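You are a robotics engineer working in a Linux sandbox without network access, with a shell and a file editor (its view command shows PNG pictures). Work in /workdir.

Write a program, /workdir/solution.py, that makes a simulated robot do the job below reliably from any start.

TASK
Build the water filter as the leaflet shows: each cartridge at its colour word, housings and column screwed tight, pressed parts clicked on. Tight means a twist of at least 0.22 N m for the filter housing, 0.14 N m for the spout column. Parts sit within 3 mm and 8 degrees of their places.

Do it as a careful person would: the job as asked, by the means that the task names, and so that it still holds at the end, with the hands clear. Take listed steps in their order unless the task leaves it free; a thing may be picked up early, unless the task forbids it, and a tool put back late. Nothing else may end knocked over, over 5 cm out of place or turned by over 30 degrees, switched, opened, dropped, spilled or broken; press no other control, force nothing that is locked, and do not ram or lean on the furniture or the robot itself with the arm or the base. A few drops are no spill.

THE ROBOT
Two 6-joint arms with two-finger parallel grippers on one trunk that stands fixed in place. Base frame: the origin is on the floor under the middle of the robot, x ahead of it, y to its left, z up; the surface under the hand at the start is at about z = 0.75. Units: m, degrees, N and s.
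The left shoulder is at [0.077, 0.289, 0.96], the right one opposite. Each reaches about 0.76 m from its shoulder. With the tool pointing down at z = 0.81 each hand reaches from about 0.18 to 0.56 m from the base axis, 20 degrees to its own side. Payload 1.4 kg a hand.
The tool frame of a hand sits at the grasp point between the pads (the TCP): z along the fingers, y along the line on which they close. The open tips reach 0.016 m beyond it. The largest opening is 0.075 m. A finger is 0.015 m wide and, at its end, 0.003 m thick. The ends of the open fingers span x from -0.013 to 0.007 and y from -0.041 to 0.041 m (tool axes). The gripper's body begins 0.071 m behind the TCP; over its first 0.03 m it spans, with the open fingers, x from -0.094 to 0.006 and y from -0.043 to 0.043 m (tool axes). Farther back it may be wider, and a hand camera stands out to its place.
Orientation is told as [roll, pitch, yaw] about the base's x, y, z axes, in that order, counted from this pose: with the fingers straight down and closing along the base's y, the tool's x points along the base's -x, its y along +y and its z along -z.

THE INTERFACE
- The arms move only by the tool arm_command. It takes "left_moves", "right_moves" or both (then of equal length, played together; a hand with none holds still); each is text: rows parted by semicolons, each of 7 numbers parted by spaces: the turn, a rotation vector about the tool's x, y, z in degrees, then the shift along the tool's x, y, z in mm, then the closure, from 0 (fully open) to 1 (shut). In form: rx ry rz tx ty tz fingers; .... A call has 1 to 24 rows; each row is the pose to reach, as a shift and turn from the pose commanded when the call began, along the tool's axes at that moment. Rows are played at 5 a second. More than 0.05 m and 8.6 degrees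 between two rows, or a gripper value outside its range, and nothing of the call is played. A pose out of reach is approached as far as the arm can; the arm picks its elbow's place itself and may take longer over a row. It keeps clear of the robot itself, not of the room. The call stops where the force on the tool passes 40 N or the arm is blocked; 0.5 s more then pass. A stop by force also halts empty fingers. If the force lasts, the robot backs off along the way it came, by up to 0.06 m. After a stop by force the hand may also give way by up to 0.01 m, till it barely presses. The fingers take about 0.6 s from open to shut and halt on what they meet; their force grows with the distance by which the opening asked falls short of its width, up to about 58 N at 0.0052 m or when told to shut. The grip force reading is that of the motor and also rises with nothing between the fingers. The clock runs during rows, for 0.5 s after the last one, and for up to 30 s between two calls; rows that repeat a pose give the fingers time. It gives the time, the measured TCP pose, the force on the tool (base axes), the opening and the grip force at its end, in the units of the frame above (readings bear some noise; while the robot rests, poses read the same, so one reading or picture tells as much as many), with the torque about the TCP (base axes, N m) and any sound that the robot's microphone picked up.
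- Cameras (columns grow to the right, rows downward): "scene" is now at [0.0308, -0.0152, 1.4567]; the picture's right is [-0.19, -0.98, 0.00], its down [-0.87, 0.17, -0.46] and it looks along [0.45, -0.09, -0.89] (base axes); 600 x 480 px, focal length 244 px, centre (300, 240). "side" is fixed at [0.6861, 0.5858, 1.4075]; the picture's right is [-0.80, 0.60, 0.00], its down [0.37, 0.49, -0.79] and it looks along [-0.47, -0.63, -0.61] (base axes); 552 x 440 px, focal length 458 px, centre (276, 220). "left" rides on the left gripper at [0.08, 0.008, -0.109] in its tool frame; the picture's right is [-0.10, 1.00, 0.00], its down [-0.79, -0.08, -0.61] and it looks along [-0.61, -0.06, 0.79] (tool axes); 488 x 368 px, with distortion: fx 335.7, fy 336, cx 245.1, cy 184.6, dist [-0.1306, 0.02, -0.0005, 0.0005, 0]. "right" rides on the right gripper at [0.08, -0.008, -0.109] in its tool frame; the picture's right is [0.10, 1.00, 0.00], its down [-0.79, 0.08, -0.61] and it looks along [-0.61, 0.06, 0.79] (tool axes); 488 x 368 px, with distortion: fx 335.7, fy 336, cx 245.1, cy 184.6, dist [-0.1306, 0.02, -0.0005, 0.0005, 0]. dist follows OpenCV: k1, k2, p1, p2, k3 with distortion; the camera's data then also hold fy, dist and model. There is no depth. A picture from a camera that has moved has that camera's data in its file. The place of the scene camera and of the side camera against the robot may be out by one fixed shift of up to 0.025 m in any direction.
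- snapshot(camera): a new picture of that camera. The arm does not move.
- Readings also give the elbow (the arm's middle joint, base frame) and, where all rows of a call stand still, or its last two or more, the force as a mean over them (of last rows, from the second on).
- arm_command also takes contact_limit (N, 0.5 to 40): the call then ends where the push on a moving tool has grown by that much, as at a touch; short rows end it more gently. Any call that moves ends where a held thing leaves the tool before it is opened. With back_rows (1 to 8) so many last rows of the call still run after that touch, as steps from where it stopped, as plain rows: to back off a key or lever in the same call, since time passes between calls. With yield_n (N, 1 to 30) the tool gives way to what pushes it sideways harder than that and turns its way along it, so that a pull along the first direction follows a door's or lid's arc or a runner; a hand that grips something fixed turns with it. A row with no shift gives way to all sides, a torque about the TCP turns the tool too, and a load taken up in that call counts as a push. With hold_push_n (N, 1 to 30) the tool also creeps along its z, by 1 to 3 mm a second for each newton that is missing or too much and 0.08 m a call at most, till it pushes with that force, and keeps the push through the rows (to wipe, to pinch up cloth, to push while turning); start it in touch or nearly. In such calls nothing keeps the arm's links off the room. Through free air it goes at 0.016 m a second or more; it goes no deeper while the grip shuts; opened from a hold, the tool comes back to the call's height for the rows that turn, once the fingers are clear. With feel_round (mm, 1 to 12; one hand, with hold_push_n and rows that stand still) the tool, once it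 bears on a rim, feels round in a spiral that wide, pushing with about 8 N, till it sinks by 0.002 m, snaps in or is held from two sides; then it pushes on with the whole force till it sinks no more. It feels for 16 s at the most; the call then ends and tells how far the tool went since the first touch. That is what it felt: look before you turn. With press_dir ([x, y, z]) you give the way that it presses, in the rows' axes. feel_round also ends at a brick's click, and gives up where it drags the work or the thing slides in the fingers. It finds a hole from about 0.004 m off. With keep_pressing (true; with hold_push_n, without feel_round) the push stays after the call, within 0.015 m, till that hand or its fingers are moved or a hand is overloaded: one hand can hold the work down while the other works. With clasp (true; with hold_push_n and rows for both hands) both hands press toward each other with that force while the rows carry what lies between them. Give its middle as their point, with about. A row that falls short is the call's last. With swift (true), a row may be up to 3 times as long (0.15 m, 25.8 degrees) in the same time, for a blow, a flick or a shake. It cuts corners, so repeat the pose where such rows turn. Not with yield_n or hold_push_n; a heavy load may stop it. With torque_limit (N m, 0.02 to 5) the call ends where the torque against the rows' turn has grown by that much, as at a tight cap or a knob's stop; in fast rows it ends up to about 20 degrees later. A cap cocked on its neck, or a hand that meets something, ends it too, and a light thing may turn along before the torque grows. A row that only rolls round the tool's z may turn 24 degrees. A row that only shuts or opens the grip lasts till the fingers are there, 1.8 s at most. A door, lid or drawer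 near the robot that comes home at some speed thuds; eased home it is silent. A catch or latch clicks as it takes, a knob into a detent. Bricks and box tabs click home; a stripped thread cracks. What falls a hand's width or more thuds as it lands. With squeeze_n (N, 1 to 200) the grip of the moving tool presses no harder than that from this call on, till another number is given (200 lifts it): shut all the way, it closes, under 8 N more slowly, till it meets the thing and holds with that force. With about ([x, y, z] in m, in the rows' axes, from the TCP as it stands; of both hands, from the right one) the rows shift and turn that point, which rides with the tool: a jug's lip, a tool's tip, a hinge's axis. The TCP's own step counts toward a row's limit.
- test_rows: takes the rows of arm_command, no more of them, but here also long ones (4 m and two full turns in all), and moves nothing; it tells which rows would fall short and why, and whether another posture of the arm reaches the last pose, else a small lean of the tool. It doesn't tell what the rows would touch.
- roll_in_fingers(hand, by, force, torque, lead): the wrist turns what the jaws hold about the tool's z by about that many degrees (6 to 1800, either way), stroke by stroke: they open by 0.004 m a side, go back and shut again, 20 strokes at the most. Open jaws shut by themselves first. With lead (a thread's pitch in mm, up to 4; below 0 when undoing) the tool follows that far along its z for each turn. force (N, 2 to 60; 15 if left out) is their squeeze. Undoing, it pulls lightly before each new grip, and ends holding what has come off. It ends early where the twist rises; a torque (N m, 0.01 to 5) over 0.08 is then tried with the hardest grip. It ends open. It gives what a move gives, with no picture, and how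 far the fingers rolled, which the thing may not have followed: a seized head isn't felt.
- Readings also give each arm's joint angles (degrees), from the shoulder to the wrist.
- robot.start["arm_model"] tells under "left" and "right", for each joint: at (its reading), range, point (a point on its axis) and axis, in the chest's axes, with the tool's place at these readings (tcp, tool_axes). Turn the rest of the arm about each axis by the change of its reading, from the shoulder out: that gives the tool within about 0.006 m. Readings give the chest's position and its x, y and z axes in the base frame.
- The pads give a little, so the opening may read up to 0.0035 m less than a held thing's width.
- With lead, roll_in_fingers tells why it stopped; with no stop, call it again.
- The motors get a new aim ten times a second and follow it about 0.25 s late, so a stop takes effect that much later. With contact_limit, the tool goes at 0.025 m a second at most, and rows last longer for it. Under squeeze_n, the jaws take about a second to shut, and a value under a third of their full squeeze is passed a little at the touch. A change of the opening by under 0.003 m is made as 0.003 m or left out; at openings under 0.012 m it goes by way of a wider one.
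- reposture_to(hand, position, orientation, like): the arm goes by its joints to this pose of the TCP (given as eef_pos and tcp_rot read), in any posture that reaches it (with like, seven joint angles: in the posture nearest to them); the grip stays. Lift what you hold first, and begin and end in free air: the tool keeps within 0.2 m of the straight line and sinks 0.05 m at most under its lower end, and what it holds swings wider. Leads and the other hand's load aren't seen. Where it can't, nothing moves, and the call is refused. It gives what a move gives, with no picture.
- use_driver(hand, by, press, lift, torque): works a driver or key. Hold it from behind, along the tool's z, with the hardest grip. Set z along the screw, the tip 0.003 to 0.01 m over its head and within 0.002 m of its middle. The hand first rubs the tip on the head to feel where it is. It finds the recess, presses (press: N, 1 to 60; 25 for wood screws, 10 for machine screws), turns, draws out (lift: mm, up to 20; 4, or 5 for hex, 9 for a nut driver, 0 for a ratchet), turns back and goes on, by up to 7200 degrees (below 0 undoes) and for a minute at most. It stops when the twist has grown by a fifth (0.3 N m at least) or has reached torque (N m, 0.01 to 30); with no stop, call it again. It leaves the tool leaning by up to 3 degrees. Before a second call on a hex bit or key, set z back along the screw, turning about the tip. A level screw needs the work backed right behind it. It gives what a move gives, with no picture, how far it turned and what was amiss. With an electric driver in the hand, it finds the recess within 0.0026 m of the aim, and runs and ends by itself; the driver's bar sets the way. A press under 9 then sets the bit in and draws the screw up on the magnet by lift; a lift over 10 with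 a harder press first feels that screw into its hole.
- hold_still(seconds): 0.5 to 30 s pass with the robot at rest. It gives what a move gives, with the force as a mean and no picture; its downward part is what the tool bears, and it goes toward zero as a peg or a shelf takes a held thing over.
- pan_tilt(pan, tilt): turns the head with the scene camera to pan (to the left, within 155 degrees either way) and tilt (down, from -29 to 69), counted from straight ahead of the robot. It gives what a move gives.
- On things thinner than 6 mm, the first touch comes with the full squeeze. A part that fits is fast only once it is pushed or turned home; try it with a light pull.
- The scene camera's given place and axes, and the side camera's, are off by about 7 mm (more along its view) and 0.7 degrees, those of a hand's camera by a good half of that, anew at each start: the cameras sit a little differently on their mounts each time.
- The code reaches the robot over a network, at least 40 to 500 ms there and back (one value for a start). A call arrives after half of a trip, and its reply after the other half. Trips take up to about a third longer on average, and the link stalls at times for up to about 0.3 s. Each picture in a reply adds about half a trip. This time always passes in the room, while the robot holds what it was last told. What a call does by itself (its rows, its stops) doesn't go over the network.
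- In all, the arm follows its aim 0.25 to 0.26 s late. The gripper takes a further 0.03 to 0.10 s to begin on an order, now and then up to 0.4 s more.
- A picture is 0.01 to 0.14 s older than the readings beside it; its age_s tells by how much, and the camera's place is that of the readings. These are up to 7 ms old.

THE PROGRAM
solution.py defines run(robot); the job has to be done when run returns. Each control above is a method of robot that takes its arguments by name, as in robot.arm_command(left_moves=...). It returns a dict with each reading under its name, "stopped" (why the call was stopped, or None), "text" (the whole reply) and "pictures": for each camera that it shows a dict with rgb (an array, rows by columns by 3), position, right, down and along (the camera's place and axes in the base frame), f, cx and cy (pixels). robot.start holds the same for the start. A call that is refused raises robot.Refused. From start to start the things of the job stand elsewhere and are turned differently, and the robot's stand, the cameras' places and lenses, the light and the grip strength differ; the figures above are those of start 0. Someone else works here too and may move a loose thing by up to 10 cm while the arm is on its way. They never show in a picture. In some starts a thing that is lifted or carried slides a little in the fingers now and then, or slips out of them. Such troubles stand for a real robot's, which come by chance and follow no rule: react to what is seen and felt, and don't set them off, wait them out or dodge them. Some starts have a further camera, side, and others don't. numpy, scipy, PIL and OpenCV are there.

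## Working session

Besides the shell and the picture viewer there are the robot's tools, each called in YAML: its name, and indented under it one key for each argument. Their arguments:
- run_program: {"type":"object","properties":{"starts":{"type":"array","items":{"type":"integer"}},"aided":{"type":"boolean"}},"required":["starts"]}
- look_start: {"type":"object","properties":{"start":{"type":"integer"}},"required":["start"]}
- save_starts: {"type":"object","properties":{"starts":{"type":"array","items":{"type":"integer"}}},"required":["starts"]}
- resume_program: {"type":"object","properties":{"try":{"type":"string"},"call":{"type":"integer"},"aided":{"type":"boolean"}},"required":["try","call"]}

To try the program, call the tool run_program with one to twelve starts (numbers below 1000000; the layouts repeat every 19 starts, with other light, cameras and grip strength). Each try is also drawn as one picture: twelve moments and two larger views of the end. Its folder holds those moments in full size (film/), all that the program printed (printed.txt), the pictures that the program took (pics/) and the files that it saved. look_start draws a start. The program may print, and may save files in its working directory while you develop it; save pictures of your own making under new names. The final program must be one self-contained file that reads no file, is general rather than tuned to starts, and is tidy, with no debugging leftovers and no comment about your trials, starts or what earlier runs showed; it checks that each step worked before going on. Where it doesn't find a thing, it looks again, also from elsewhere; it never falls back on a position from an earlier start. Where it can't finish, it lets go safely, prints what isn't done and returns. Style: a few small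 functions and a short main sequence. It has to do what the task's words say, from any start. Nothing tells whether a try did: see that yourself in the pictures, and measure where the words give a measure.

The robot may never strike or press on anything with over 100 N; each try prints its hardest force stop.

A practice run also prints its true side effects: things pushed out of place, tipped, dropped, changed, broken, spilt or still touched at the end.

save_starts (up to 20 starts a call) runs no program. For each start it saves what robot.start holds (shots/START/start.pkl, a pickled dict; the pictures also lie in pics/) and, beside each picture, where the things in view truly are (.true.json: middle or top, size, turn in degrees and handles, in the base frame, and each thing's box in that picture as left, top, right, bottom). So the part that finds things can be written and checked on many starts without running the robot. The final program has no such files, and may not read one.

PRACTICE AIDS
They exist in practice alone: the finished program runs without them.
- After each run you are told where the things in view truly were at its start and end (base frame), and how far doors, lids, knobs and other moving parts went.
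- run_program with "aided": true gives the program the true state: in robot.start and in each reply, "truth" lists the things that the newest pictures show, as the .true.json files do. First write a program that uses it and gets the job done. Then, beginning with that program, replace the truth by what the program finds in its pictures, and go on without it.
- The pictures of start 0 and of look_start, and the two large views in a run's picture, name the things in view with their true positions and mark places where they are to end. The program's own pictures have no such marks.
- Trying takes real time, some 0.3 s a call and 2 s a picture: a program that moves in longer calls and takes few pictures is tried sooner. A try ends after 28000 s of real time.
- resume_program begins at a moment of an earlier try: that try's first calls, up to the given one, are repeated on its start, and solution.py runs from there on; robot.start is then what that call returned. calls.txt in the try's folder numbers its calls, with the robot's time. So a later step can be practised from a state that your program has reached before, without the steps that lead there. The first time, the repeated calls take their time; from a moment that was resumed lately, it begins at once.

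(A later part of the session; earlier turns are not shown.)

```bash
cd /workdir && sed -n 1,520p solution.py | cut -c1-170
```

```text
"""Builds the three-stage water filter with both arms, guided by the hand cameras."""
import base64
import contextlib
import copy
import functools
import itertools
import zlib
from collections import namedtuple

import cv2
import numpy as np
from numpy import radians as rad
from numpy.linalg import inv, norm
from scipy.spatial.transform import Rotation

MM = .001
UP = np.array([0., 0, 1])
TABLE = .75


# ---------------------------------------------------------------- frames and kinematics

def turn(axis, angle):
    """Rotation matrix about a coordinate axis."""
    i, j = (axis + 1) % 3, (axis + 2) % 3
    R = np.eye(3)
    R[i, i] = R[j, j] = np.cos(angle)
    R[j, i], R[i, j] = np.sin(angle), -np.sin(angle)
    return R


def frame(R=np.eye(3), p=(0, 0, 0)):
    T = np.eye(4)
    T[:3, :3], T[:3, 3] = R, p
    return T


def flat(x, y, z, yaw=0):
    """An upright frame."""
    return frame(turn(2, yaw), (x, y, z))


def raised(T, height):
    return frame(p=UP * height) @ T


def heading(T):
    return np.arctan2(-T[0, 1], T[1, 1])


def swivelled(T, angle):
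    """The pose T, turned about the upright through it."""
    return frame(turn(2, angle) @ T[:3, :3], T[:3, 3])


def twist(x):
    return frame(cv2.Rodrigues(np.array(x[:3], float))[0], x[3:6])


def untwist(T):
    return np.r_[Rotation.from_matrix(T[:3, :3]).as_rotvec(), T[:3, 3]]


def differ(A, B, millimetres, degrees):
    x = untwist(inv(A) @ B)
    return norm(x[3:]) > millimetres * MM or norm(x[:3]) > rad(degrees)


def carry(T, points):
    return np.asarray(points) @ T[:3, :3].T + T[:3, 3]


def unit(v):
    return v / (norm(v, axis=-1, keepdims=True) + 1e-12)


def spread(degrees, millimetres, height=0):
    """Covariance of a twist from the scatter of its turn, about a point at this height, and of its shift."""
    scatter = np.diag(np.r_[rad(degrees) * np.ones(3), np.multiply(millimetres, MM) * np.ones(3)])
    scatter[3:, :3] = np.cross(UP * height, scatter[:3, :3]).T
    return scatter @ scatter.T


DOWN = np.diag([-1., 1, -1])
UPPER_ARM, FOREARM, WRIST, PALM = .264, np.array([.245, 0, .06]), .074, np.array([.044, 0, .1663])
LOW, HIGH = rad([-140, -85, -62, -85, -84, -114]), rad([140, 115, 82, 85, 84, 114])


def tool(point, pitch=0, yaw=0):
    """Tool pose with the fingers leaning forward from straight down by pitch, toward the heading yaw (degrees)."""
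    return frame(turn(2, rad(yaw)) @ turn(1, -rad(pitch)) @ DOWN, point)


def forward(q):
    """Tool pose, seen from the arm's first joint."""
    swing = turn(2, q[0])
    wrist = swing @ turn(1, q[1] + q[2] + q[3])
    R = wrist @ turn(2, q[4]) @ turn(0, q[5]) @ turn(1, np.pi / 2)
    arm = [.02, 0, 0] + turn(1, q[1])[:, 2] * UPPER_ARM + turn(1, q[1] + q[2]) @ FOREARM
    return frame(R, swing @ arm + wrist[:, 0] * WRIST + R @ PALM)


def inverse(T):
    w = T[:3, 3] - T[:3, :3] @ PALM
    swing = np.arctan2(w[1], w[0])
    z = turn(2, -swing) @ T[:3, 2]
    pitch, yaw = np.arctan2(-z[2], z[0]), np.arcsin(z[1])
    out, up, fore = norm(w[:2]) - .02 - WRIST * np.cos(pitch), w[2] + WRIST * np.sin(pitch), norm(FOREARM)
    bend = np.arccos(np.clip((out ** 2 + up ** 2 - UPPER_ARM ** 2 - fore ** 2) / (2 * UPPER_ARM * fore), -1, 1))
    shoulder = np.arctan2(out, up) - np.arctan2(fore * np.sin(bend), UPPER_ARM + fore * np.cos(bend))
    elbow = bend - np.arctan2(FOREARM[0], FOREARM[2])
    roll = (turn(2, swing) @ turn(1, pitch) @ turn(2, yaw)).T @ T[:3, :3] @ turn(1, -np.pi / 2)
    return np.array([swing, shoulder, elbow, pitch - shoulder - elbow, yaw, np.arctan2(roll[2, 1], roll[1, 1])])


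# ---------------------------------------------------------------- clearance

def block(a, b, radius, extra=0):
    """An obstacle: all that lies within the radius of the line from a to b, seen from above, up to the line's top."""
    return [*a[:2], *b[:2], radius, max(a[2], b[2]) + extra]


def clearance(T, balls, blocks):
    """The least gap between balls (x, y, z, radius), given in the frame T, and these obstacles."""
    points, blocks = carry(T, balls[:, :3])[:, None], np.asarray(blocks)
    offset, line = points[..., :2] - blocks[:, :2], blocks[:, 2:4] - blocks[:, :2]
    offset = offset - line * np.clip((offset * line).sum(2) / ((line ** 2).sum(1) + 1e-9), 0, 1)[..., None]
    aside, over = np.sqrt((offset ** 2).sum(2)) - blocks[:, 4], points[..., 2] - blocks[:, 5]
    gaps = np.where((aside > 0) & (over > 0), np.sqrt(aside ** 2 + over ** 2), np.maximum(aside, over))
    return (gaps - balls[:, 3:]).min()


@functools.cache
def gripper_balls(width):
    """Balls in the tool frame that fill the fingers, the gripper's body, the wrist and the camera."""
    balls = []
    for z in 14.5, 8, 0, -8, -17, -28, -40, -52, -62:
        near, far, r = (np.interp(-z, (-16, 17, 52, 62), row) for row in ((6.5, 9, 12, 12), (-6, -29, -54, -85), (1.5, 3, 9.5, 9.5)))
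        balls += [(x, side * (width / MM / 2 + r), z, r) for x in np.linspace(near - r, far + r, 3) for side in (-1, 1)]
    balls += [(x, side * (width / MM / 2 + 8), -61, 9) for x in (-57, -88) for side in (-1, 1)]
    balls += [(x, y, z, 14) for x in (-82, -43, -6) for y in (-34, -12, 12, 34) for z in (-79, -110)]
    balls += [(-44, 0, z, 38) for z in (-140, -175, -210)] + [(x, 0, -120, 8) for x in (20, 40, 60)]
    return np.array(balls + [(90, y, -121, 18) for y in (-8, 8)]) * MM


def wrist_balls(q):
    """Balls, seen from the arm's first joint, that fill the forearm's end and the motor that juts out from the wrist."""
    wrist = frame(turn(2, q[0]) @ turn(1, q[1] + q[2] + q[3]), carry(forward(q), -PALM))
    return np.c_[carry(wrist, [(-WRIST, 0, 0), (0, 0, .045), (0, 0, .07)]), (.04, .033, .033)]


TRUNK = [block((0, -.4, .861), (0, .4, .861), .163)] + [block((.05, y, .95), (.05, y, .95), .06) for y in (-.3, .3)]


def trunk_gap(T, balls):
    """The least gap between these balls and the trunk's slab, whose underside mirrors its top."""
    x, y, z = carry(T, balls[:, :3]).T
    return clearance(np.eye(4), np.c_[x, y, .833 + abs(z - .833), balls[:, 3]], TRUNK)


def above(G, height):
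    """The tool's pose G raised and, near the trunk, brought out from under the slab's edge."""
    return frame(p=(np.clip(.205 - G[0, 3], 0, height), 0, height)) @ G


def behind_trunk(eye, points):
    """Whether the front edge of the trunk's slab hides these points from the eye."""
    edge, way = [.168, 0, .861] - eye, points - eye
    return (edge[0] > 0) & (edge[0] * way[..., 2] < edge[2] * way[..., 0])


# ---------------------------------------------------------------- the base and its print

DECK = 30 * MM
SOCKETS = [np.array([x, 26, 30]) * MM for x in (-82, 0, 82)]
INLET, OUTLET, PIN = (np.array([x, -38, 30]) * MM for x in (-41, 41, 100))
HOLES = [*SOCKETS, INLET, OUTLET]
LABELS = np.array([(-82, -11, 30), (0, -11, 30), (82, -11, 30), (-16, -42, 30), (16, -42, 30)]) * MM
# "1 WHITE", "2 BLACK", "3 ORANGE", "IN" and "OUT" as one strip of bits, four to the millimetre.
PRINT = (
    'c-pO2JC5T<5UoZ7+YXHF)WJaQBTP7f!1ht*2oow0L<$oq^aTv~DCS@ShdzRPuz^z=8<++Nw%@DfN2Ar+UXL3>0csXs{a#g3<X@b7ik*0oy|_jyaY'
    ';gBd-1Iu#Px0zn{#dqg+R1Y=bR)`gpUwD0l`sN3eyo$#jX73v!yr?4pzlc)G%#n-%<FSc@H}lJ`^D;>K-CMh0pbt7jb~_BSlsL#0X)D<B8+>id)Q'
    'CMbLL^!gyLOn&s9JQHY4F;k>7CP?6ZeJ{0jvPchKSh)^=MV?+Na9EGJBla{3Imhcr-6+@CsM7JXD<>q=4QHp*so#m{ATD^CZSv}t@A$X0WeN|7xf'
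    'DPj~7CwAJ3PtqEY7G5cJ&B6gEQo8c_lxOUdNzFGW6gjg0}hYfApY1L0MZAzwfBwbDj@a&KJM{ID)$6Mn^wgLQtkp2w;qaL!Sqf{TLOLC*_H4%tR?'
    'Cb5?a9b2;GgEqvn7(QY23h`hJ9?+jvS+kv+k(ghvS1*3eEKJnGPE$iug9^{gX@loU)RQ#e(ou;=-ASbggDsKY~rI@|@kaswZC@9Cp^OtP`hP<;G|'
    'U_NAJ&p@z&V1NyHSzPzJfagaQub8I5kVxl4LTR#JslM>tuk5>Mj5C@lsrbZZofF#orNI;b^HzH{MrZ}LtG9UWj+x+~nfa3<7eSnUnI;Vprg%i|u0'
    '`s`dCo+>7@4C;oRDe^fR?0aEz1lLgnke(B(Rm>`oQah4qILq#SYI*4+>$b5R5J4Nwd$N&(s<*xPI>25<{(miLG^njrul2hofeMeKQ(NiV>O+sKZ!'
    '%L<u&m_Pe(?j%)5X2sYdoFkm~xZ`nAA8lDcfAj4r>v1C~%UQ>p>j(yRv;xC-VP5Z^RYx0HD+c0#kdO^&;;_^WI6%!uF!@wH(2Jzb#JTx5%t3Do>&'
    'G1Ar5yzH1Diwx>*vs)Rq#hqn`wDTGQl1ZVC9ytiDcP~iTh88!%#J4p{9BrRq~nK3A3em^rLN1IZx_qT**eYcObc+(B?j0Kxx+kE-HBxXV_*ow!u@'
    'vYCiclho`=_IEZcz*xv6p5X+aiVvDYvqrlnQdIWC^%X4%q=NPFfikJmcPFKgFR+jV(nPjXXbbkE_p=QII(HY}n4!IM3n>^U)o&k*$sH)(f2&#;U0'
    'oy;>s6JD2=9+iqf{QgHEo=_S41Td3cX!?PscQjp*xPhimG<|#|djw!f{=cKk-?QT>8pl=1U7SS4-ybtCZPo5MGX})=(=aEyjM8ytfPUhTaN?J;#x'
    '&27QcM+PtUyT-Bd3!3=+>`<FX&WRI(2w8$TKN*u-d5uMK!gnZ<z2F?P@x%je(**Y44HiB)7>6J@sQ%n)T~a$<<E`Q$D(`nl{kozFJq6?|SWmd7AJ'
    '86$YvQ^SZHau6$V0fx0kk-W=<YFhji9fvfSmf6Coo#i1vo')
WORDS = np.unpackbits(np.frombuffer(zlib.decompress(base64.b85decode(PRINT)), np.uint8))[:597 * 41].reshape(-1, 41).T
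WORDS = np.split(cv2.GaussianBlur(-WORDS.astype(np.float32), (0, 0), 2), [161, 322, 483, 532], axis=1)


# ---------------------------------------------------------------- pictures

class View:
    """A hand camera's picture, the pose it was taken from and, for each pixel, how far out nothing is in the way."""

    def __init__(self, picture, pose):
        self.rgb = cv2.GaussianBlur(picture['rgb'].astype(np.float32), (0, 0), .6)
        self.grey = np.log(self.rgb.mean(2) + 15)
        self.focal, self.centre = ([float(picture[key]) for key in keys] for keys in (('f', 'fy'), ('cx', 'cy')))
        self.lens = [float(k) for k in picture['dist'][:2]]
        self.pose, self.maps, self.gripper = pose, {}, []
        self.mask()

    def project(self, points, T=np.eye(4), shifts=None):
        """Pixels of points that are given in the frame T; with shifts of that frame, a row for each."""
        seen = np.moveaxis(carry(inv(self.pose) @ T, points), -1, 0)
        if shifts is not None:
            seen = np.add(seen[:, None], (shifts @ self.pose[:3, :3]).T[..., None], dtype=np.float32)
        x, y = np.clip(seen[:2] / np.maximum(seen[2], MM), -3, 3)
        r2 = x * x + y * y
        bulge = 1 + r2 * (self.lens[0] + self.lens[1] * r2)
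        return np.stack([v * bulge * f + c for v, f, c in zip((x, y), self.focal, self.centre)], -1)

    def range(self, points):
        return np.hypot(points[..., 0] - self.pose[0, 3], points[..., 1] - self.pose[1, 3])

    def mask(self, bodies=()):
        """Takes the gripper and these convex bodies, given by their corners, as all that is in the way."""
        self.free = np.full(self.grey.shape, 9, np.float32)
        covers = [(self.range(corners).min() + 2 * MM, self.project(corners)) for corners in bodies
                  if carry(inv(self.pose), corners)[:, 2].min() > .01]
        for reach, pixels in sorted(covers, key=lambda cover: -cover[0]) + [(0, pixels) for pixels in self.gripper]:
            hull = cv2.convexHull(pixels.round().astype(np.int32))
            cv2.fillConvexPoly(self.free, hull, float(reach))
            cv2.polylines(self.free, [hull], True, float(reach), 6)

    def sight(self, points, T=np.eye(4), shifts=None):
        """Pixels of these points, and which of them are in sight."""
        pixels = self.project(points, T, shifts)
        places = carry(T, points) if shifts is None else (T[:3, 3] + shifts)[:, None]
        free = sample(self.free, pixels, cv2.INTER_NEAREST, cv2.BORDER_CONSTANT) > self.range(places)
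        return pixels, free & ~behind_trunk(self.pose[:3, 3], places)

    def normals(self, outline, T):
        """The way out across each point of an outline, in the picture."""
        points, along, outward, _ = outline
        pixels = self.project(points, T)
        normal = unit(self.project(points + along * 1e-4, T) - pixels)[:, ::-1] * [1, -1]
        return normal * np.sign(((self.project(points + outward * 1e-4, T) - pixels) * normal).sum(1, keepdims=True))

    def lettering(self, T, half, step):
        """The fine detail round the origin of T's plane, seen square on, and where that is in sight."""
        u, v = np.meshgrid(*(np.arange(-round(h / step), round(h / step) + 1) * step for h in half))
        pixels, seen = self.sight(np.dstack([u, v, 0 * u]), T)
        patch = sample(self.grey, pixels)
        return patch - cv2.GaussianBlur(patch, (0, 0), 3 * MM / step), seen

    def edges(self, outline, T, reach):
        """Seeks each point of an outline across its edge. Gives the pixel, the normal there and the contrast."""
        (pixels, seen), normal, cue = self.sight(outline[0], T), self.normals(outline, T), outline[3]
        steps = np.arange(-reach - 1, reach + 1.1, .25)
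        profile = sample(self.rgb, pixels[:, None] + steps[:, None] * normal[:, None], cv2.INTER_CUBIC)
        change = (profile[:, 6:] - profile[:, :-6]) / (profile.mean((1, 2), keepdims=True) + 15)
        rise = np.where(cue.any(1)[:, None], (change * cue[:, None]).sum(2), norm(change, axis=2))
        best = (rise * (1 - .3 * (steps[3:-3] / reach) ** 2)).argmax(1)
        rows = np.arange(len(best))
        for _ in range(3):
            best = np.clip(best, 1, rise.shape[1] - 2)
            best += np.stack([rise[rows, best + k] for k in (-1, 0, 1)]).argmax(0) - 1
        found = pixels + steps[best + 3, None] * normal
        inside = (best > 0) & (best < rise.shape[1] - 1)
        return found, normal, np.where(seen, np.maximum(rise[rows, best], 0) * inside, np.nan)


def sample(image, pixels, mode=cv2.INTER_LINEAR, border=cv2.BORDER_REPLICATE):
    grid = np.asarray(pixels, np.float32).reshape(-1, pixels.shape[-2], 2)
    return cv2.remap(image, grid, None, mode, borderMode=border).reshape(pixels.shape[:-1] + image.shape[2:])


def circle(centre, radius, cue, count=36):
    """Outline of a level circle: points, tangents, outward directions and the change of colour going outward."""
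    angle = np.arange(count) * 2 * np.pi / count
    out = np.c_[np.cos(angle), np.sin(angle), 0 * angle]
    return centre + radius * out, out[:, [1, 0, 2]] * [-1, 1, 0], out, np.ones((count, 3)) * cue


def join(outlines):
    return tuple(np.vstack(column) for column in zip(*outlines))


def adjust(view, T, doubt, match, reaches, guess=None):
    """Fits the pose T of a thing to what match() finds of it in the picture, within the covariance doubt.
    Gives the twist that corrects T, its covariance and the last misses in pixels."""
    x, prior = untwist(inv(T) @ (T if guess is None else guess)), inv(doubt)
    for reach in reaches:
        points, pixels, normals, weights = match(T @ twist(x), reach)

        def miss(x):
            return ((view.project(points, T @ twist(x)) - pixels) * normals).sum(1)

        for scale in np.linspace(max(reach / 2, .5), max(reach / 6, .5), 4):
            misses = miss(x)
            J = np.array([(miss(x + d * 1e-6) - misses) / 1e-6 for d in np.eye(6)])
            weighted = J * weights / (scale ** 2 + misses ** 2)
            left = inv(prior + weighted @ J.T)
            x = x - left @ (prior @ x + weighted @ misses)
    return x, left, miss(x)


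def edge_matches(view, outline, T, reach):
    pixels, normals, contrast = view.edges(outline, T, reach)
    good = contrast > .05
    return outline[0][good], pixels[good], normals[good], np.minimum(contrast[good] / .3, 1) * .5


def peak(scores):
    """Height and place, finer than a cell, of the highest score."""
    y, x = np.unravel_index(scores[1:-1, 1:-1].argmax(), np.subtract(scores.shape, 2))
    near = scores[y:y + 3, x:x + 3]
    shift = [(a - c) / min(2 * (a + c - 2 * b), -1e-6) for a, b, c in (near[1], near[:, 1])]
    return near[1, 1], np.array([x + 1, y + 1]) + np.clip(shift, -1, 1)


def read_labels(view, base, reach):
    """The place and the pixel of each word that is read within reach of its place on the base."""
    found = []
    for place, word in zip(LABELS, WORDS):
        rows, columns = word.shape
        patch, seen = view.lettering(base @ frame(p=place), np.array([columns - 1, rows - 1]) * MM / 8 + reach, MM / 4)
        score, at = peak(cv2.matchTemplate(patch, word, cv2.TM_CCOEFF_NORMED))
        x, y = at.round().astype(int)
        if score > (.65 if reach > 6 * MM else .72) and seen[y:y + rows, x:x + columns][6:-6, 6:-6].mean() > .9:
            shift = (at - np.subtract(patch.shape, (rows, columns))[::-1] / 2) * MM / 4
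            found.append((place, view.project(place + [*shift, 0], base)))
    return found


def seek_base(view, headings):
    """Searches a whole picture for the collars and the print of the base. Gives the best score and pose."""
    ray = view.pose[:3, :3] @ unit(np.array([0, -.15, 1]))
    middle = view.pose[:3, 3] + ray * (TABLE + DECK - view.pose[2, 3]) / min(ray[2], -.4)
    grain = np.random.default_rng(0).normal(0, .012, (501, 501)).astype(np.float32)

    def spun(image, degrees):
        return cv2.warpAffine(image, cv2.getRotationMatrix2D((250, 250), degrees, 1), image.shape)

    def likeness(patch, template):
        template = cv2.GaussianBlur(template.astype(np.float32), (0, 0), .8)
        scores = cv2.matchTemplate(patch + grain, template - cv2.GaussianBlur(template, (0, 0), 3), cv2.TM_CCOEFF_NORMED)
        scores = np.pad(np.maximum(scores - .25, 0), [(n // 2, (n - 1) // 2) for n in template.shape])
        return cv2.GaussianBlur(cv2.dilate(scores, np.ones((9, 9))), (0, 0), 3)

    deck, rims = (np.multiply(*view.lettering(flat(*middle[:2], TABLE + z), (.25, .25), MM)) for z in (DECK, .043))
    radius = norm(np.mgrid[-27:28, -27:28], axis=0)
    socket = likeness(rims, np.interp(radius, (19.5, 20.5, 22.5, 23.5), (0, 1, 1, .5)))
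    port = likeness(rims, np.interp(radius[14:-14, 14:-14], (6.5, 7.5, 10, 11), (0, 1, 1, .6)))
    words = [np.pad(cv2.resize(word, None, fx=.25, fy=.25, interpolation=cv2.INTER_AREA), 3) for word in WORDS]
    best = (-1, None)
    for degrees in headings:
        maps = [likeness(spun(deck, degrees), word) * share for word, share in zip(words, (1, 1, 1, .5, .5))]
        maps += [spun(socket, degrees)] * 3 + [spun(port, degrees)] * 2
        total = sum(cv2.warpAffine(m, np.c_[np.eye(2), -place[:2] / MM], m.shape)
                    for m, place in zip(maps, [*LABELS, *HOLES]))
        score, at = peak(total)
        if score > best[0]:
            best = score, flat(*middle[:2], TABLE, rad(degrees)) @ flat(*(at - 250) * MM, 0)
    return best


# ---------------------------------------------------------------- calibration

BRIGHTER = unit(np.ones(3))


def finger_outline():
    """The silhouette of the open fingers in the tool frame."""
    lines = []
    for side in (-1, 1):
        outer = [(7.4 - .08 * z, side * (37.5 + thick), z) for z, thick in ((10, 3), (4, 3.5), (-3, 4.2), (-10, 4.9))]
        inner = [(x, side * 37.5, z) for x, z in ((-10, 8.5), (-15, 2.5), (-21, -5.5), (-26, -13))]
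        for line, out in ((outer, side), (inner, -side)):
            lines.append((np.array(line) * MM, unit(np.gradient(line, axis=0)), np.tile([0, out, 0], (4, 1))))
        tip = [(6.3, side * y, 13.7) for y in (38.8, 39, 39.2)]
        lines.append((np.array(tip) * MM, np.tile([0, 1, 0], (3, 1)), np.tile([1, 0, 1], (3, 1))))
    return join([(*line, np.tile(BRIGHTER, (len(line[0]), 1))) for line in lines])


def gripper_pieces(width):
    """Corners, in the tool frame, of the convex pieces of the gripper that its camera sees."""
    def ring(side, z, near, far, thick):
        return [(x, side * (width / MM / 2 + y), z) for x in (near, far) for y in (0, thick)]

    rings = (14, 6.5, -6, 3), (-17, 9, -29, 6), (-52, 12, -54, 19), (-75, 12, -60, 24)
    pieces = [ring(side, *a) + ring(side, *b) for side in (-1, 1) for a, b in zip(rings, rings[1:])]
    pieces.append([(x, y, z) for x in (6, -60) for y in (-75, 75) for z in (-66.5, -80)])
    return np.array(pieces) * MM


def collar(hole):
    """The height and the inner and outer radius of the collar round a socket or a port."""
    return np.array((14, 20, 23) if hole[1] > 0 else (11.2, 6.9, 10.5)) * MM


RIMS = join([circle(hole + UP * collar(hole)[0], radius, cue, 36 if radius > 15 * MM else 18)
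             for hole in HOLES for radius, cue in zip(collar(hole)[1:], (BRIGHTER, -BRIGHTER))])


class Rig:
    """Kalman filter for what the readings do not tell: for each arm the errors of its joints, of its root and of
    its camera's mount and a little play, and the place of the filter's base."""

    ARM = {'left': slice(0, 24), 'right': slice(24, 48)}
    ROOT = {'left': flat(.06, .3, .96), 'right': flat(.06, -.3, .96)}
    PLAY = np.diag(spread(.12, .45))

    def __init__(self):
        self.forget()

    def forget(self):
        arm = np.r_[rad([1, 1.2, 1.2, 2, 2, 2]) ** 2, np.diag(spread(.6, 8)), np.diag(spread(.5, (4, 3, 5))), self.PLAY]
        self.x = np.zeros(51)
        self.P = np.diag(np.r_[arm, arm, .01, .01, .1])
        self.found = False
        for side in self.ARM:
            q = self.joints(side, tool((.35, self.ROOT[side][1, 3] / 2, .87), 10))
            self.pin(lambda x: self.tool(side, q, x)[:3, 3], 4 * MM)

    def tool(self, side, q, x=None):
        errors = (self.x if x is None else x)[self.ARM[side]]
        return self.ROOT[side] @ twist(errors[6:12]) @ forward(q + errors[:6]) @ twist(errors[18:])

    def joints(self, side, T):
        errors = self.x[self.ARM[side]]
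        return inverse(inv(self.ROOT[side] @ twist(errors[6:12])) @ T @ inv(twist(errors[18:]))) - errors[:6]

    def mount(self, hand, x=None):
        return hand.mount @ twist((self.x if x is None else x)[self.ARM[hand.side]][12:18])

    def camera(self, hand, x=None):
        return self.tool(hand.side, hand.q, x) @ self.mount(hand, x)

    def base(self, x=None):
        x, y, yaw = (self.x if x is None else x)[48:]
        return flat(x, y, TABLE, yaw)

    def loosen_base(self, millimetres, degrees):
        self.P[48:, 48:] += np.diag(np.diag(spread(degrees, millimetres))[[3, 4, 2]])

    def pin(self, figures, scatter=0):
        """Takes it as known, within this scatter, that these figures of the state have the values they now have."""
        H = np.array([(figures(self.x + d * 1e-6) - figures(self.x)) / 1e-6 for d in np.eye(len(self.x))]).T
        self.P -= self.P @ H.T @ inv(H @ self.P @ H.T + np.eye(len(H)) * scatter ** 2) @ H @ self.P

    def observe(self, view, sight, match, reaches, accept, guess=None):
        """Updates the state from a thing whose pose in the camera's frame is sight(state)."""
        x = self.x
        for reaches in reaches, reaches[-1:]:
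            seen = sight(x)
            H = np.array([untwist(inv(seen) @ sight(x + d * 1e-6)) / 1e-6 for d in np.eye(len(x))]).T
            expected, doubt = view.pose @ seen @ twist(H @ (self.x - x)), H @ self.P @ H.T
            change, left, misses = adjust(view, expected, doubt, match, reaches, guess)
            if not accept(misses) or change @ inv(doubt) @ change > 50:
                return False
            gain = self.P @ H.T @ inv(doubt)
            x, guess = self.x + gain @ change, expected @ twist(change)
        self.x, self.P = x, self.P - gain @ (doubt - left) @ gain.T
        return True

    def see_fingers(self, hand, view):
        outline = finger_outline()
        return self.observe(view, lambda x: inv(self.mount(hand, x)),
                            lambda T, reach: edge_matches(view, outline, T, reach), (16, 8, 4, 2),
                            lambda misses: (abs(misses) < 1.5).sum() >= len(outline[0]) - 1)

    def see_base(self, view, reaches=(8, 4, 2), guess=None):
        """Fits the base by its labels and its collars. True if it was seen well."""
        hand, labels = view.hand, []
        play = slice(self.ARM[hand.side].stop - 6, self.ARM[hand.side].stop)
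        self.x[play] = self.P[play] = self.P[:, play] = 0
        self.P[play, play] = np.diag(self.PLAY)

        def match(T, reach):
            labels[:] = read_labels(view, T, (reach + 1) * MM)
            found = [([place, place], [pixel, pixel], np.eye(2), [3, 3]) for place, pixel in labels]
            if reach < 6 or not found:
                found.append(edge_matches(view, RIMS, T, reach))
            return tuple(np.concatenate(column) for column in zip(*found))

        def accept(misses):
            close = abs(misses) < .7
            return (all(abs(misses[:2 * len(labels)]) < 1.5) and len(labels) + close.sum() / 25 > 2
                    and (labels or guess is None and close.mean() > .6))

        done = self.observe(view, lambda x: inv(self.camera(hand, x)) @ self.base(x), match, reaches, accept, guess)
        view.pose = self.camera(hand)
        self.found |= done
        return done

    def find_base(self, view):
        """Seeks the base in a picture whose tilt is in doubt. True if it was found; else also gives the likeliest place."""
        pose, known, best = view.pose, self.found, (0, None)
        headings = np.degrees(self.x[50]) + np.arange(-10, 11, 5) if known else range(0, 360, 5)
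        for tilt in (0, 3, -3, 6, -6, 9, -9)[:7 if known else 3]:
            view.pose = tilted = pose @ frame(turn(0, rad(tilt)))
            score, base = seek_base(view, headings)
            view.pose, best = pose, max(best, (score, base), key=lambda found: found[0])
            if not known:
                self.x[48:] = *base[:2, 3], heading(base)
            if score > 1.3 and self.see_base(view, (12, 5, 3, 2), pose @ inv(tilted) @ base):
                return True, self.base()
        return False, best[1]


# ---------------------------------------------------------------- one arm

FRICTION = rad([.27, .8, .58, .42, .35, .35])
STIFFNESS = np.array([80, 80, 80, 10, 10, 10])
BACKLASH = rad([.07, 0, 0, 0, 0, 0])
OPEN = 75 * MM


def camera_pose(picture):
    u, _, v = np.linalg.svd(np.c_[picture['right'], picture['down'], picture['along']])
```

```bash
cd /workdir && awk 'length>130 {print FILENAME": "FNR": "length}' solution.py; grep -n '.\{131,\}' src/[a-k]_*.py | cut -c1-220
```

```text
solution.py: 138: 133
solution.py: 767: 139
solution.py: 782: 131
solution.py: 784: 131
solution.py: 831: 138
solution.py: 857: 141
solution.py: 897: 140
solution.py: 904: 132
solution.py: 905: 132
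solution.py: 907: 145
solution.py: 1070: 135
solution.py: 1086: 131
solution.py: 1103: 131
solution.py: 1172: 132
solution.py: 1324: 140
solution.py: 1326: 132
solution.py: 1455: 140
solution.py: 1459: 160
solution.py: 1476: 133
solution.py: 1529: 136
solution.py: 1530: 142
solution.py: 1730: 133
src/a_geometry.py:138:        near, far, r = (np.interp(-z, (-16, 17, 52, 62), row) for row in ((6.5, 9, 12, 12), (-6, -29, -54, -85), (1.5, 3, 9.5, 9.5)))
src/f_shapes.py:27:        pieces = [(np.vstack([circle(UP * z, radius, 0, 12)[0] for z in (low, high)]), colour) for low, high, radius, colour in self.drums]
src/f_shapes.py:42:            tipped.append((frame(turn(1, np.pi / 2), (-self.height / 2, 0, self.radius)), int(np.pi * self.height / (6 * MM)) | 1))
src/f_shapes.py:44:            tipped += [(frame(turn(1, tilt), UP * WALL * MM * np.sin(tilt)), int(25 * np.sin(tilt))) for tilt in rad([20, 34, 48])]
src/f_shapes.py:91:            lines.append((points, along, np.tile(UP, (count, 1)), cue) if covered else (points, along, out, cue * far * steep(eye, high)))
src/f_shapes.py:117:        out = np.array([np.cross(side, rays[crest]) * np.cos(a) + side * np.sin(a) * way for a in (.3, .45, .6, .75, .9) for way in (-1, 1)])
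src/f_shapes.py:157:    'housing': Part(Shape([(0, 13.2, 27.4, BLUE), (13.2, 115.4, 26.5, CLEAR), (115.4, 133, 16.8, BLUE)], bevel=2), 3, (69, 118), 35, 10, 4),
src/f_shapes.py:164:    'seal': Part(Shape(tubes=[([(x, z, 2) for x, _, z in arc(0, 0, WALL, 0, 350, 36)], 2.15, BLACK)]), 3, (0,), 8, 5, 14, (0, 180)),
src/f_shapes.py:165:    'column': Part(Shape([(0, 54.6, 14.8, MIRROR), (54.6, 60, 9.5, PALE), (60, 72.8, 5.3, PALE)], bevel=.4), 1, (34, 42), 30, 11.2),
src/f_shapes.py:167:                        [([(x, 0, 29) for x in xs], radius, PALE) for xs, radius in (((16, 18), 5.6), ((22, 23.5, 25), 4.9), ((27, 27.9), 4.1))],
src/g_find.py:156:    scores = [max(sharpness(view, front, swivelled(guess, angle) @ frame(p=(0, y * MM, 0))) for y in (-.5, 0, .5)) for angle in angles]
src/h_bench.py:11:SURVEY = ((.44, .05, 20, -90), (.34, .05, 10, -60), (.28, .15, 20, 60), (.28, .25, 20, 60), (.44, .25, 20, 90), (.52, .22, 35, 10),
src/h_bench.py:28:    slope = [block((x + .17 + .04 * k, y - .14, TABLE), (x + .17 + .04 * k, y - .5, TABLE), .05, .022 * (k + 1)) for k in range(6)]
src/h_bench.py:97:            spare = [(gaps - np.minimum(np.minimum(gaps[0] + slope * way, gaps[-1] + slope * (way[-1] - way)), most)).min() + 3 * MM
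src/h_bench.py:255:            if self.missing(kind) and worth(score, thing) > least * leniency and not any(in_the_way(other, thing) for other in self.things):
src/h_bench.py:257:                    thing.put(best_heading([view for view in views if view.sight(thing.middle()[None])[1][0]], shape, thing.pose()))
src/h_bench.py:260:                say('  found', kind, '%.2f'%score, (thing.middle()*1000).round(), round(np.degrees(heading(thing.pose()))), 'LYING' if thing.lies() else '')
src/i_plan.py:77:        gap = min(clearance(low, balls, self.beside), clearance(low, balls[54:], self.below), clearance(hand.root, wrist, self.beside)) / MM
src/i_plan.py:81:        hidden = 2.5 if behind_trunk(sight[0, :3], T[:3, 3] - [self.thing.shape.radius, 0, 0]) else min(-clearance(world(), sight, self.beside) / (8 * MM), 1.5)
src/i_plan.py:98:            poses = [self.T @ flat(0, 0, 0, rad(roll)) for roll in rolls] if self.keyed else [self.turned(grip, yaw) for yaw in yaws]
src/i_plan.py:151:    blocks = [one for other in bench.things if other is not thing for one in other.shape.blocks(other.pose())] + bench.base_blocks()[3:]
src/i_plan.py:152:    poses = [flat(*point, rad(degrees)) for point in points if clearance(frame(p=point), np.array([[0, 0, 0, shape.radius]]), blocks) > 3 * MM
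src/j_skills.py:127:    say('    #%d portrait %.2f at %.1f, here %.2f' % (view.n, scores.max(), shifts[scores.argmax(), 2] * 1000, scores[abs(shifts[:, 2]) < 2 * MM].max()))
src/j_skills.py:184:        say('  plan', kind, (thing.pose()[:3,3]*1000).round(), '%.1f'%total, hand.side, 'direct' if direct else 'RELAY', about(poses[0] @ grip.frame), about(poses[1] @ grip.frame), 'level %d'%round(gr
src/j_skills.py:187:            if still_there(bench, hand, thing, grip) and Site(bench, thing, thing.pose()).cost(hand, grip, thing.pose()) < total + 6:
src/j_skills.py:310:            say('    push %.0f'%force, lean, '%.1f'%(hand.height_over(seat)*1000), hand.heard, hand.robot.last[hand.side+'_ft_force'], hand.robot.last[hand.side+'_ft_torque'])
src/j_skills.py:391:        say('    stroke', snug, '%.0f..%.0f'%(first, angle), 'turned %.0f'%thing.turned, stopped, hand.robot.last[hand.side+'_ft_torque'], deg(inv(T) @ hand.pose() @ inv(grip.frame))[3:], hand.heard)
```

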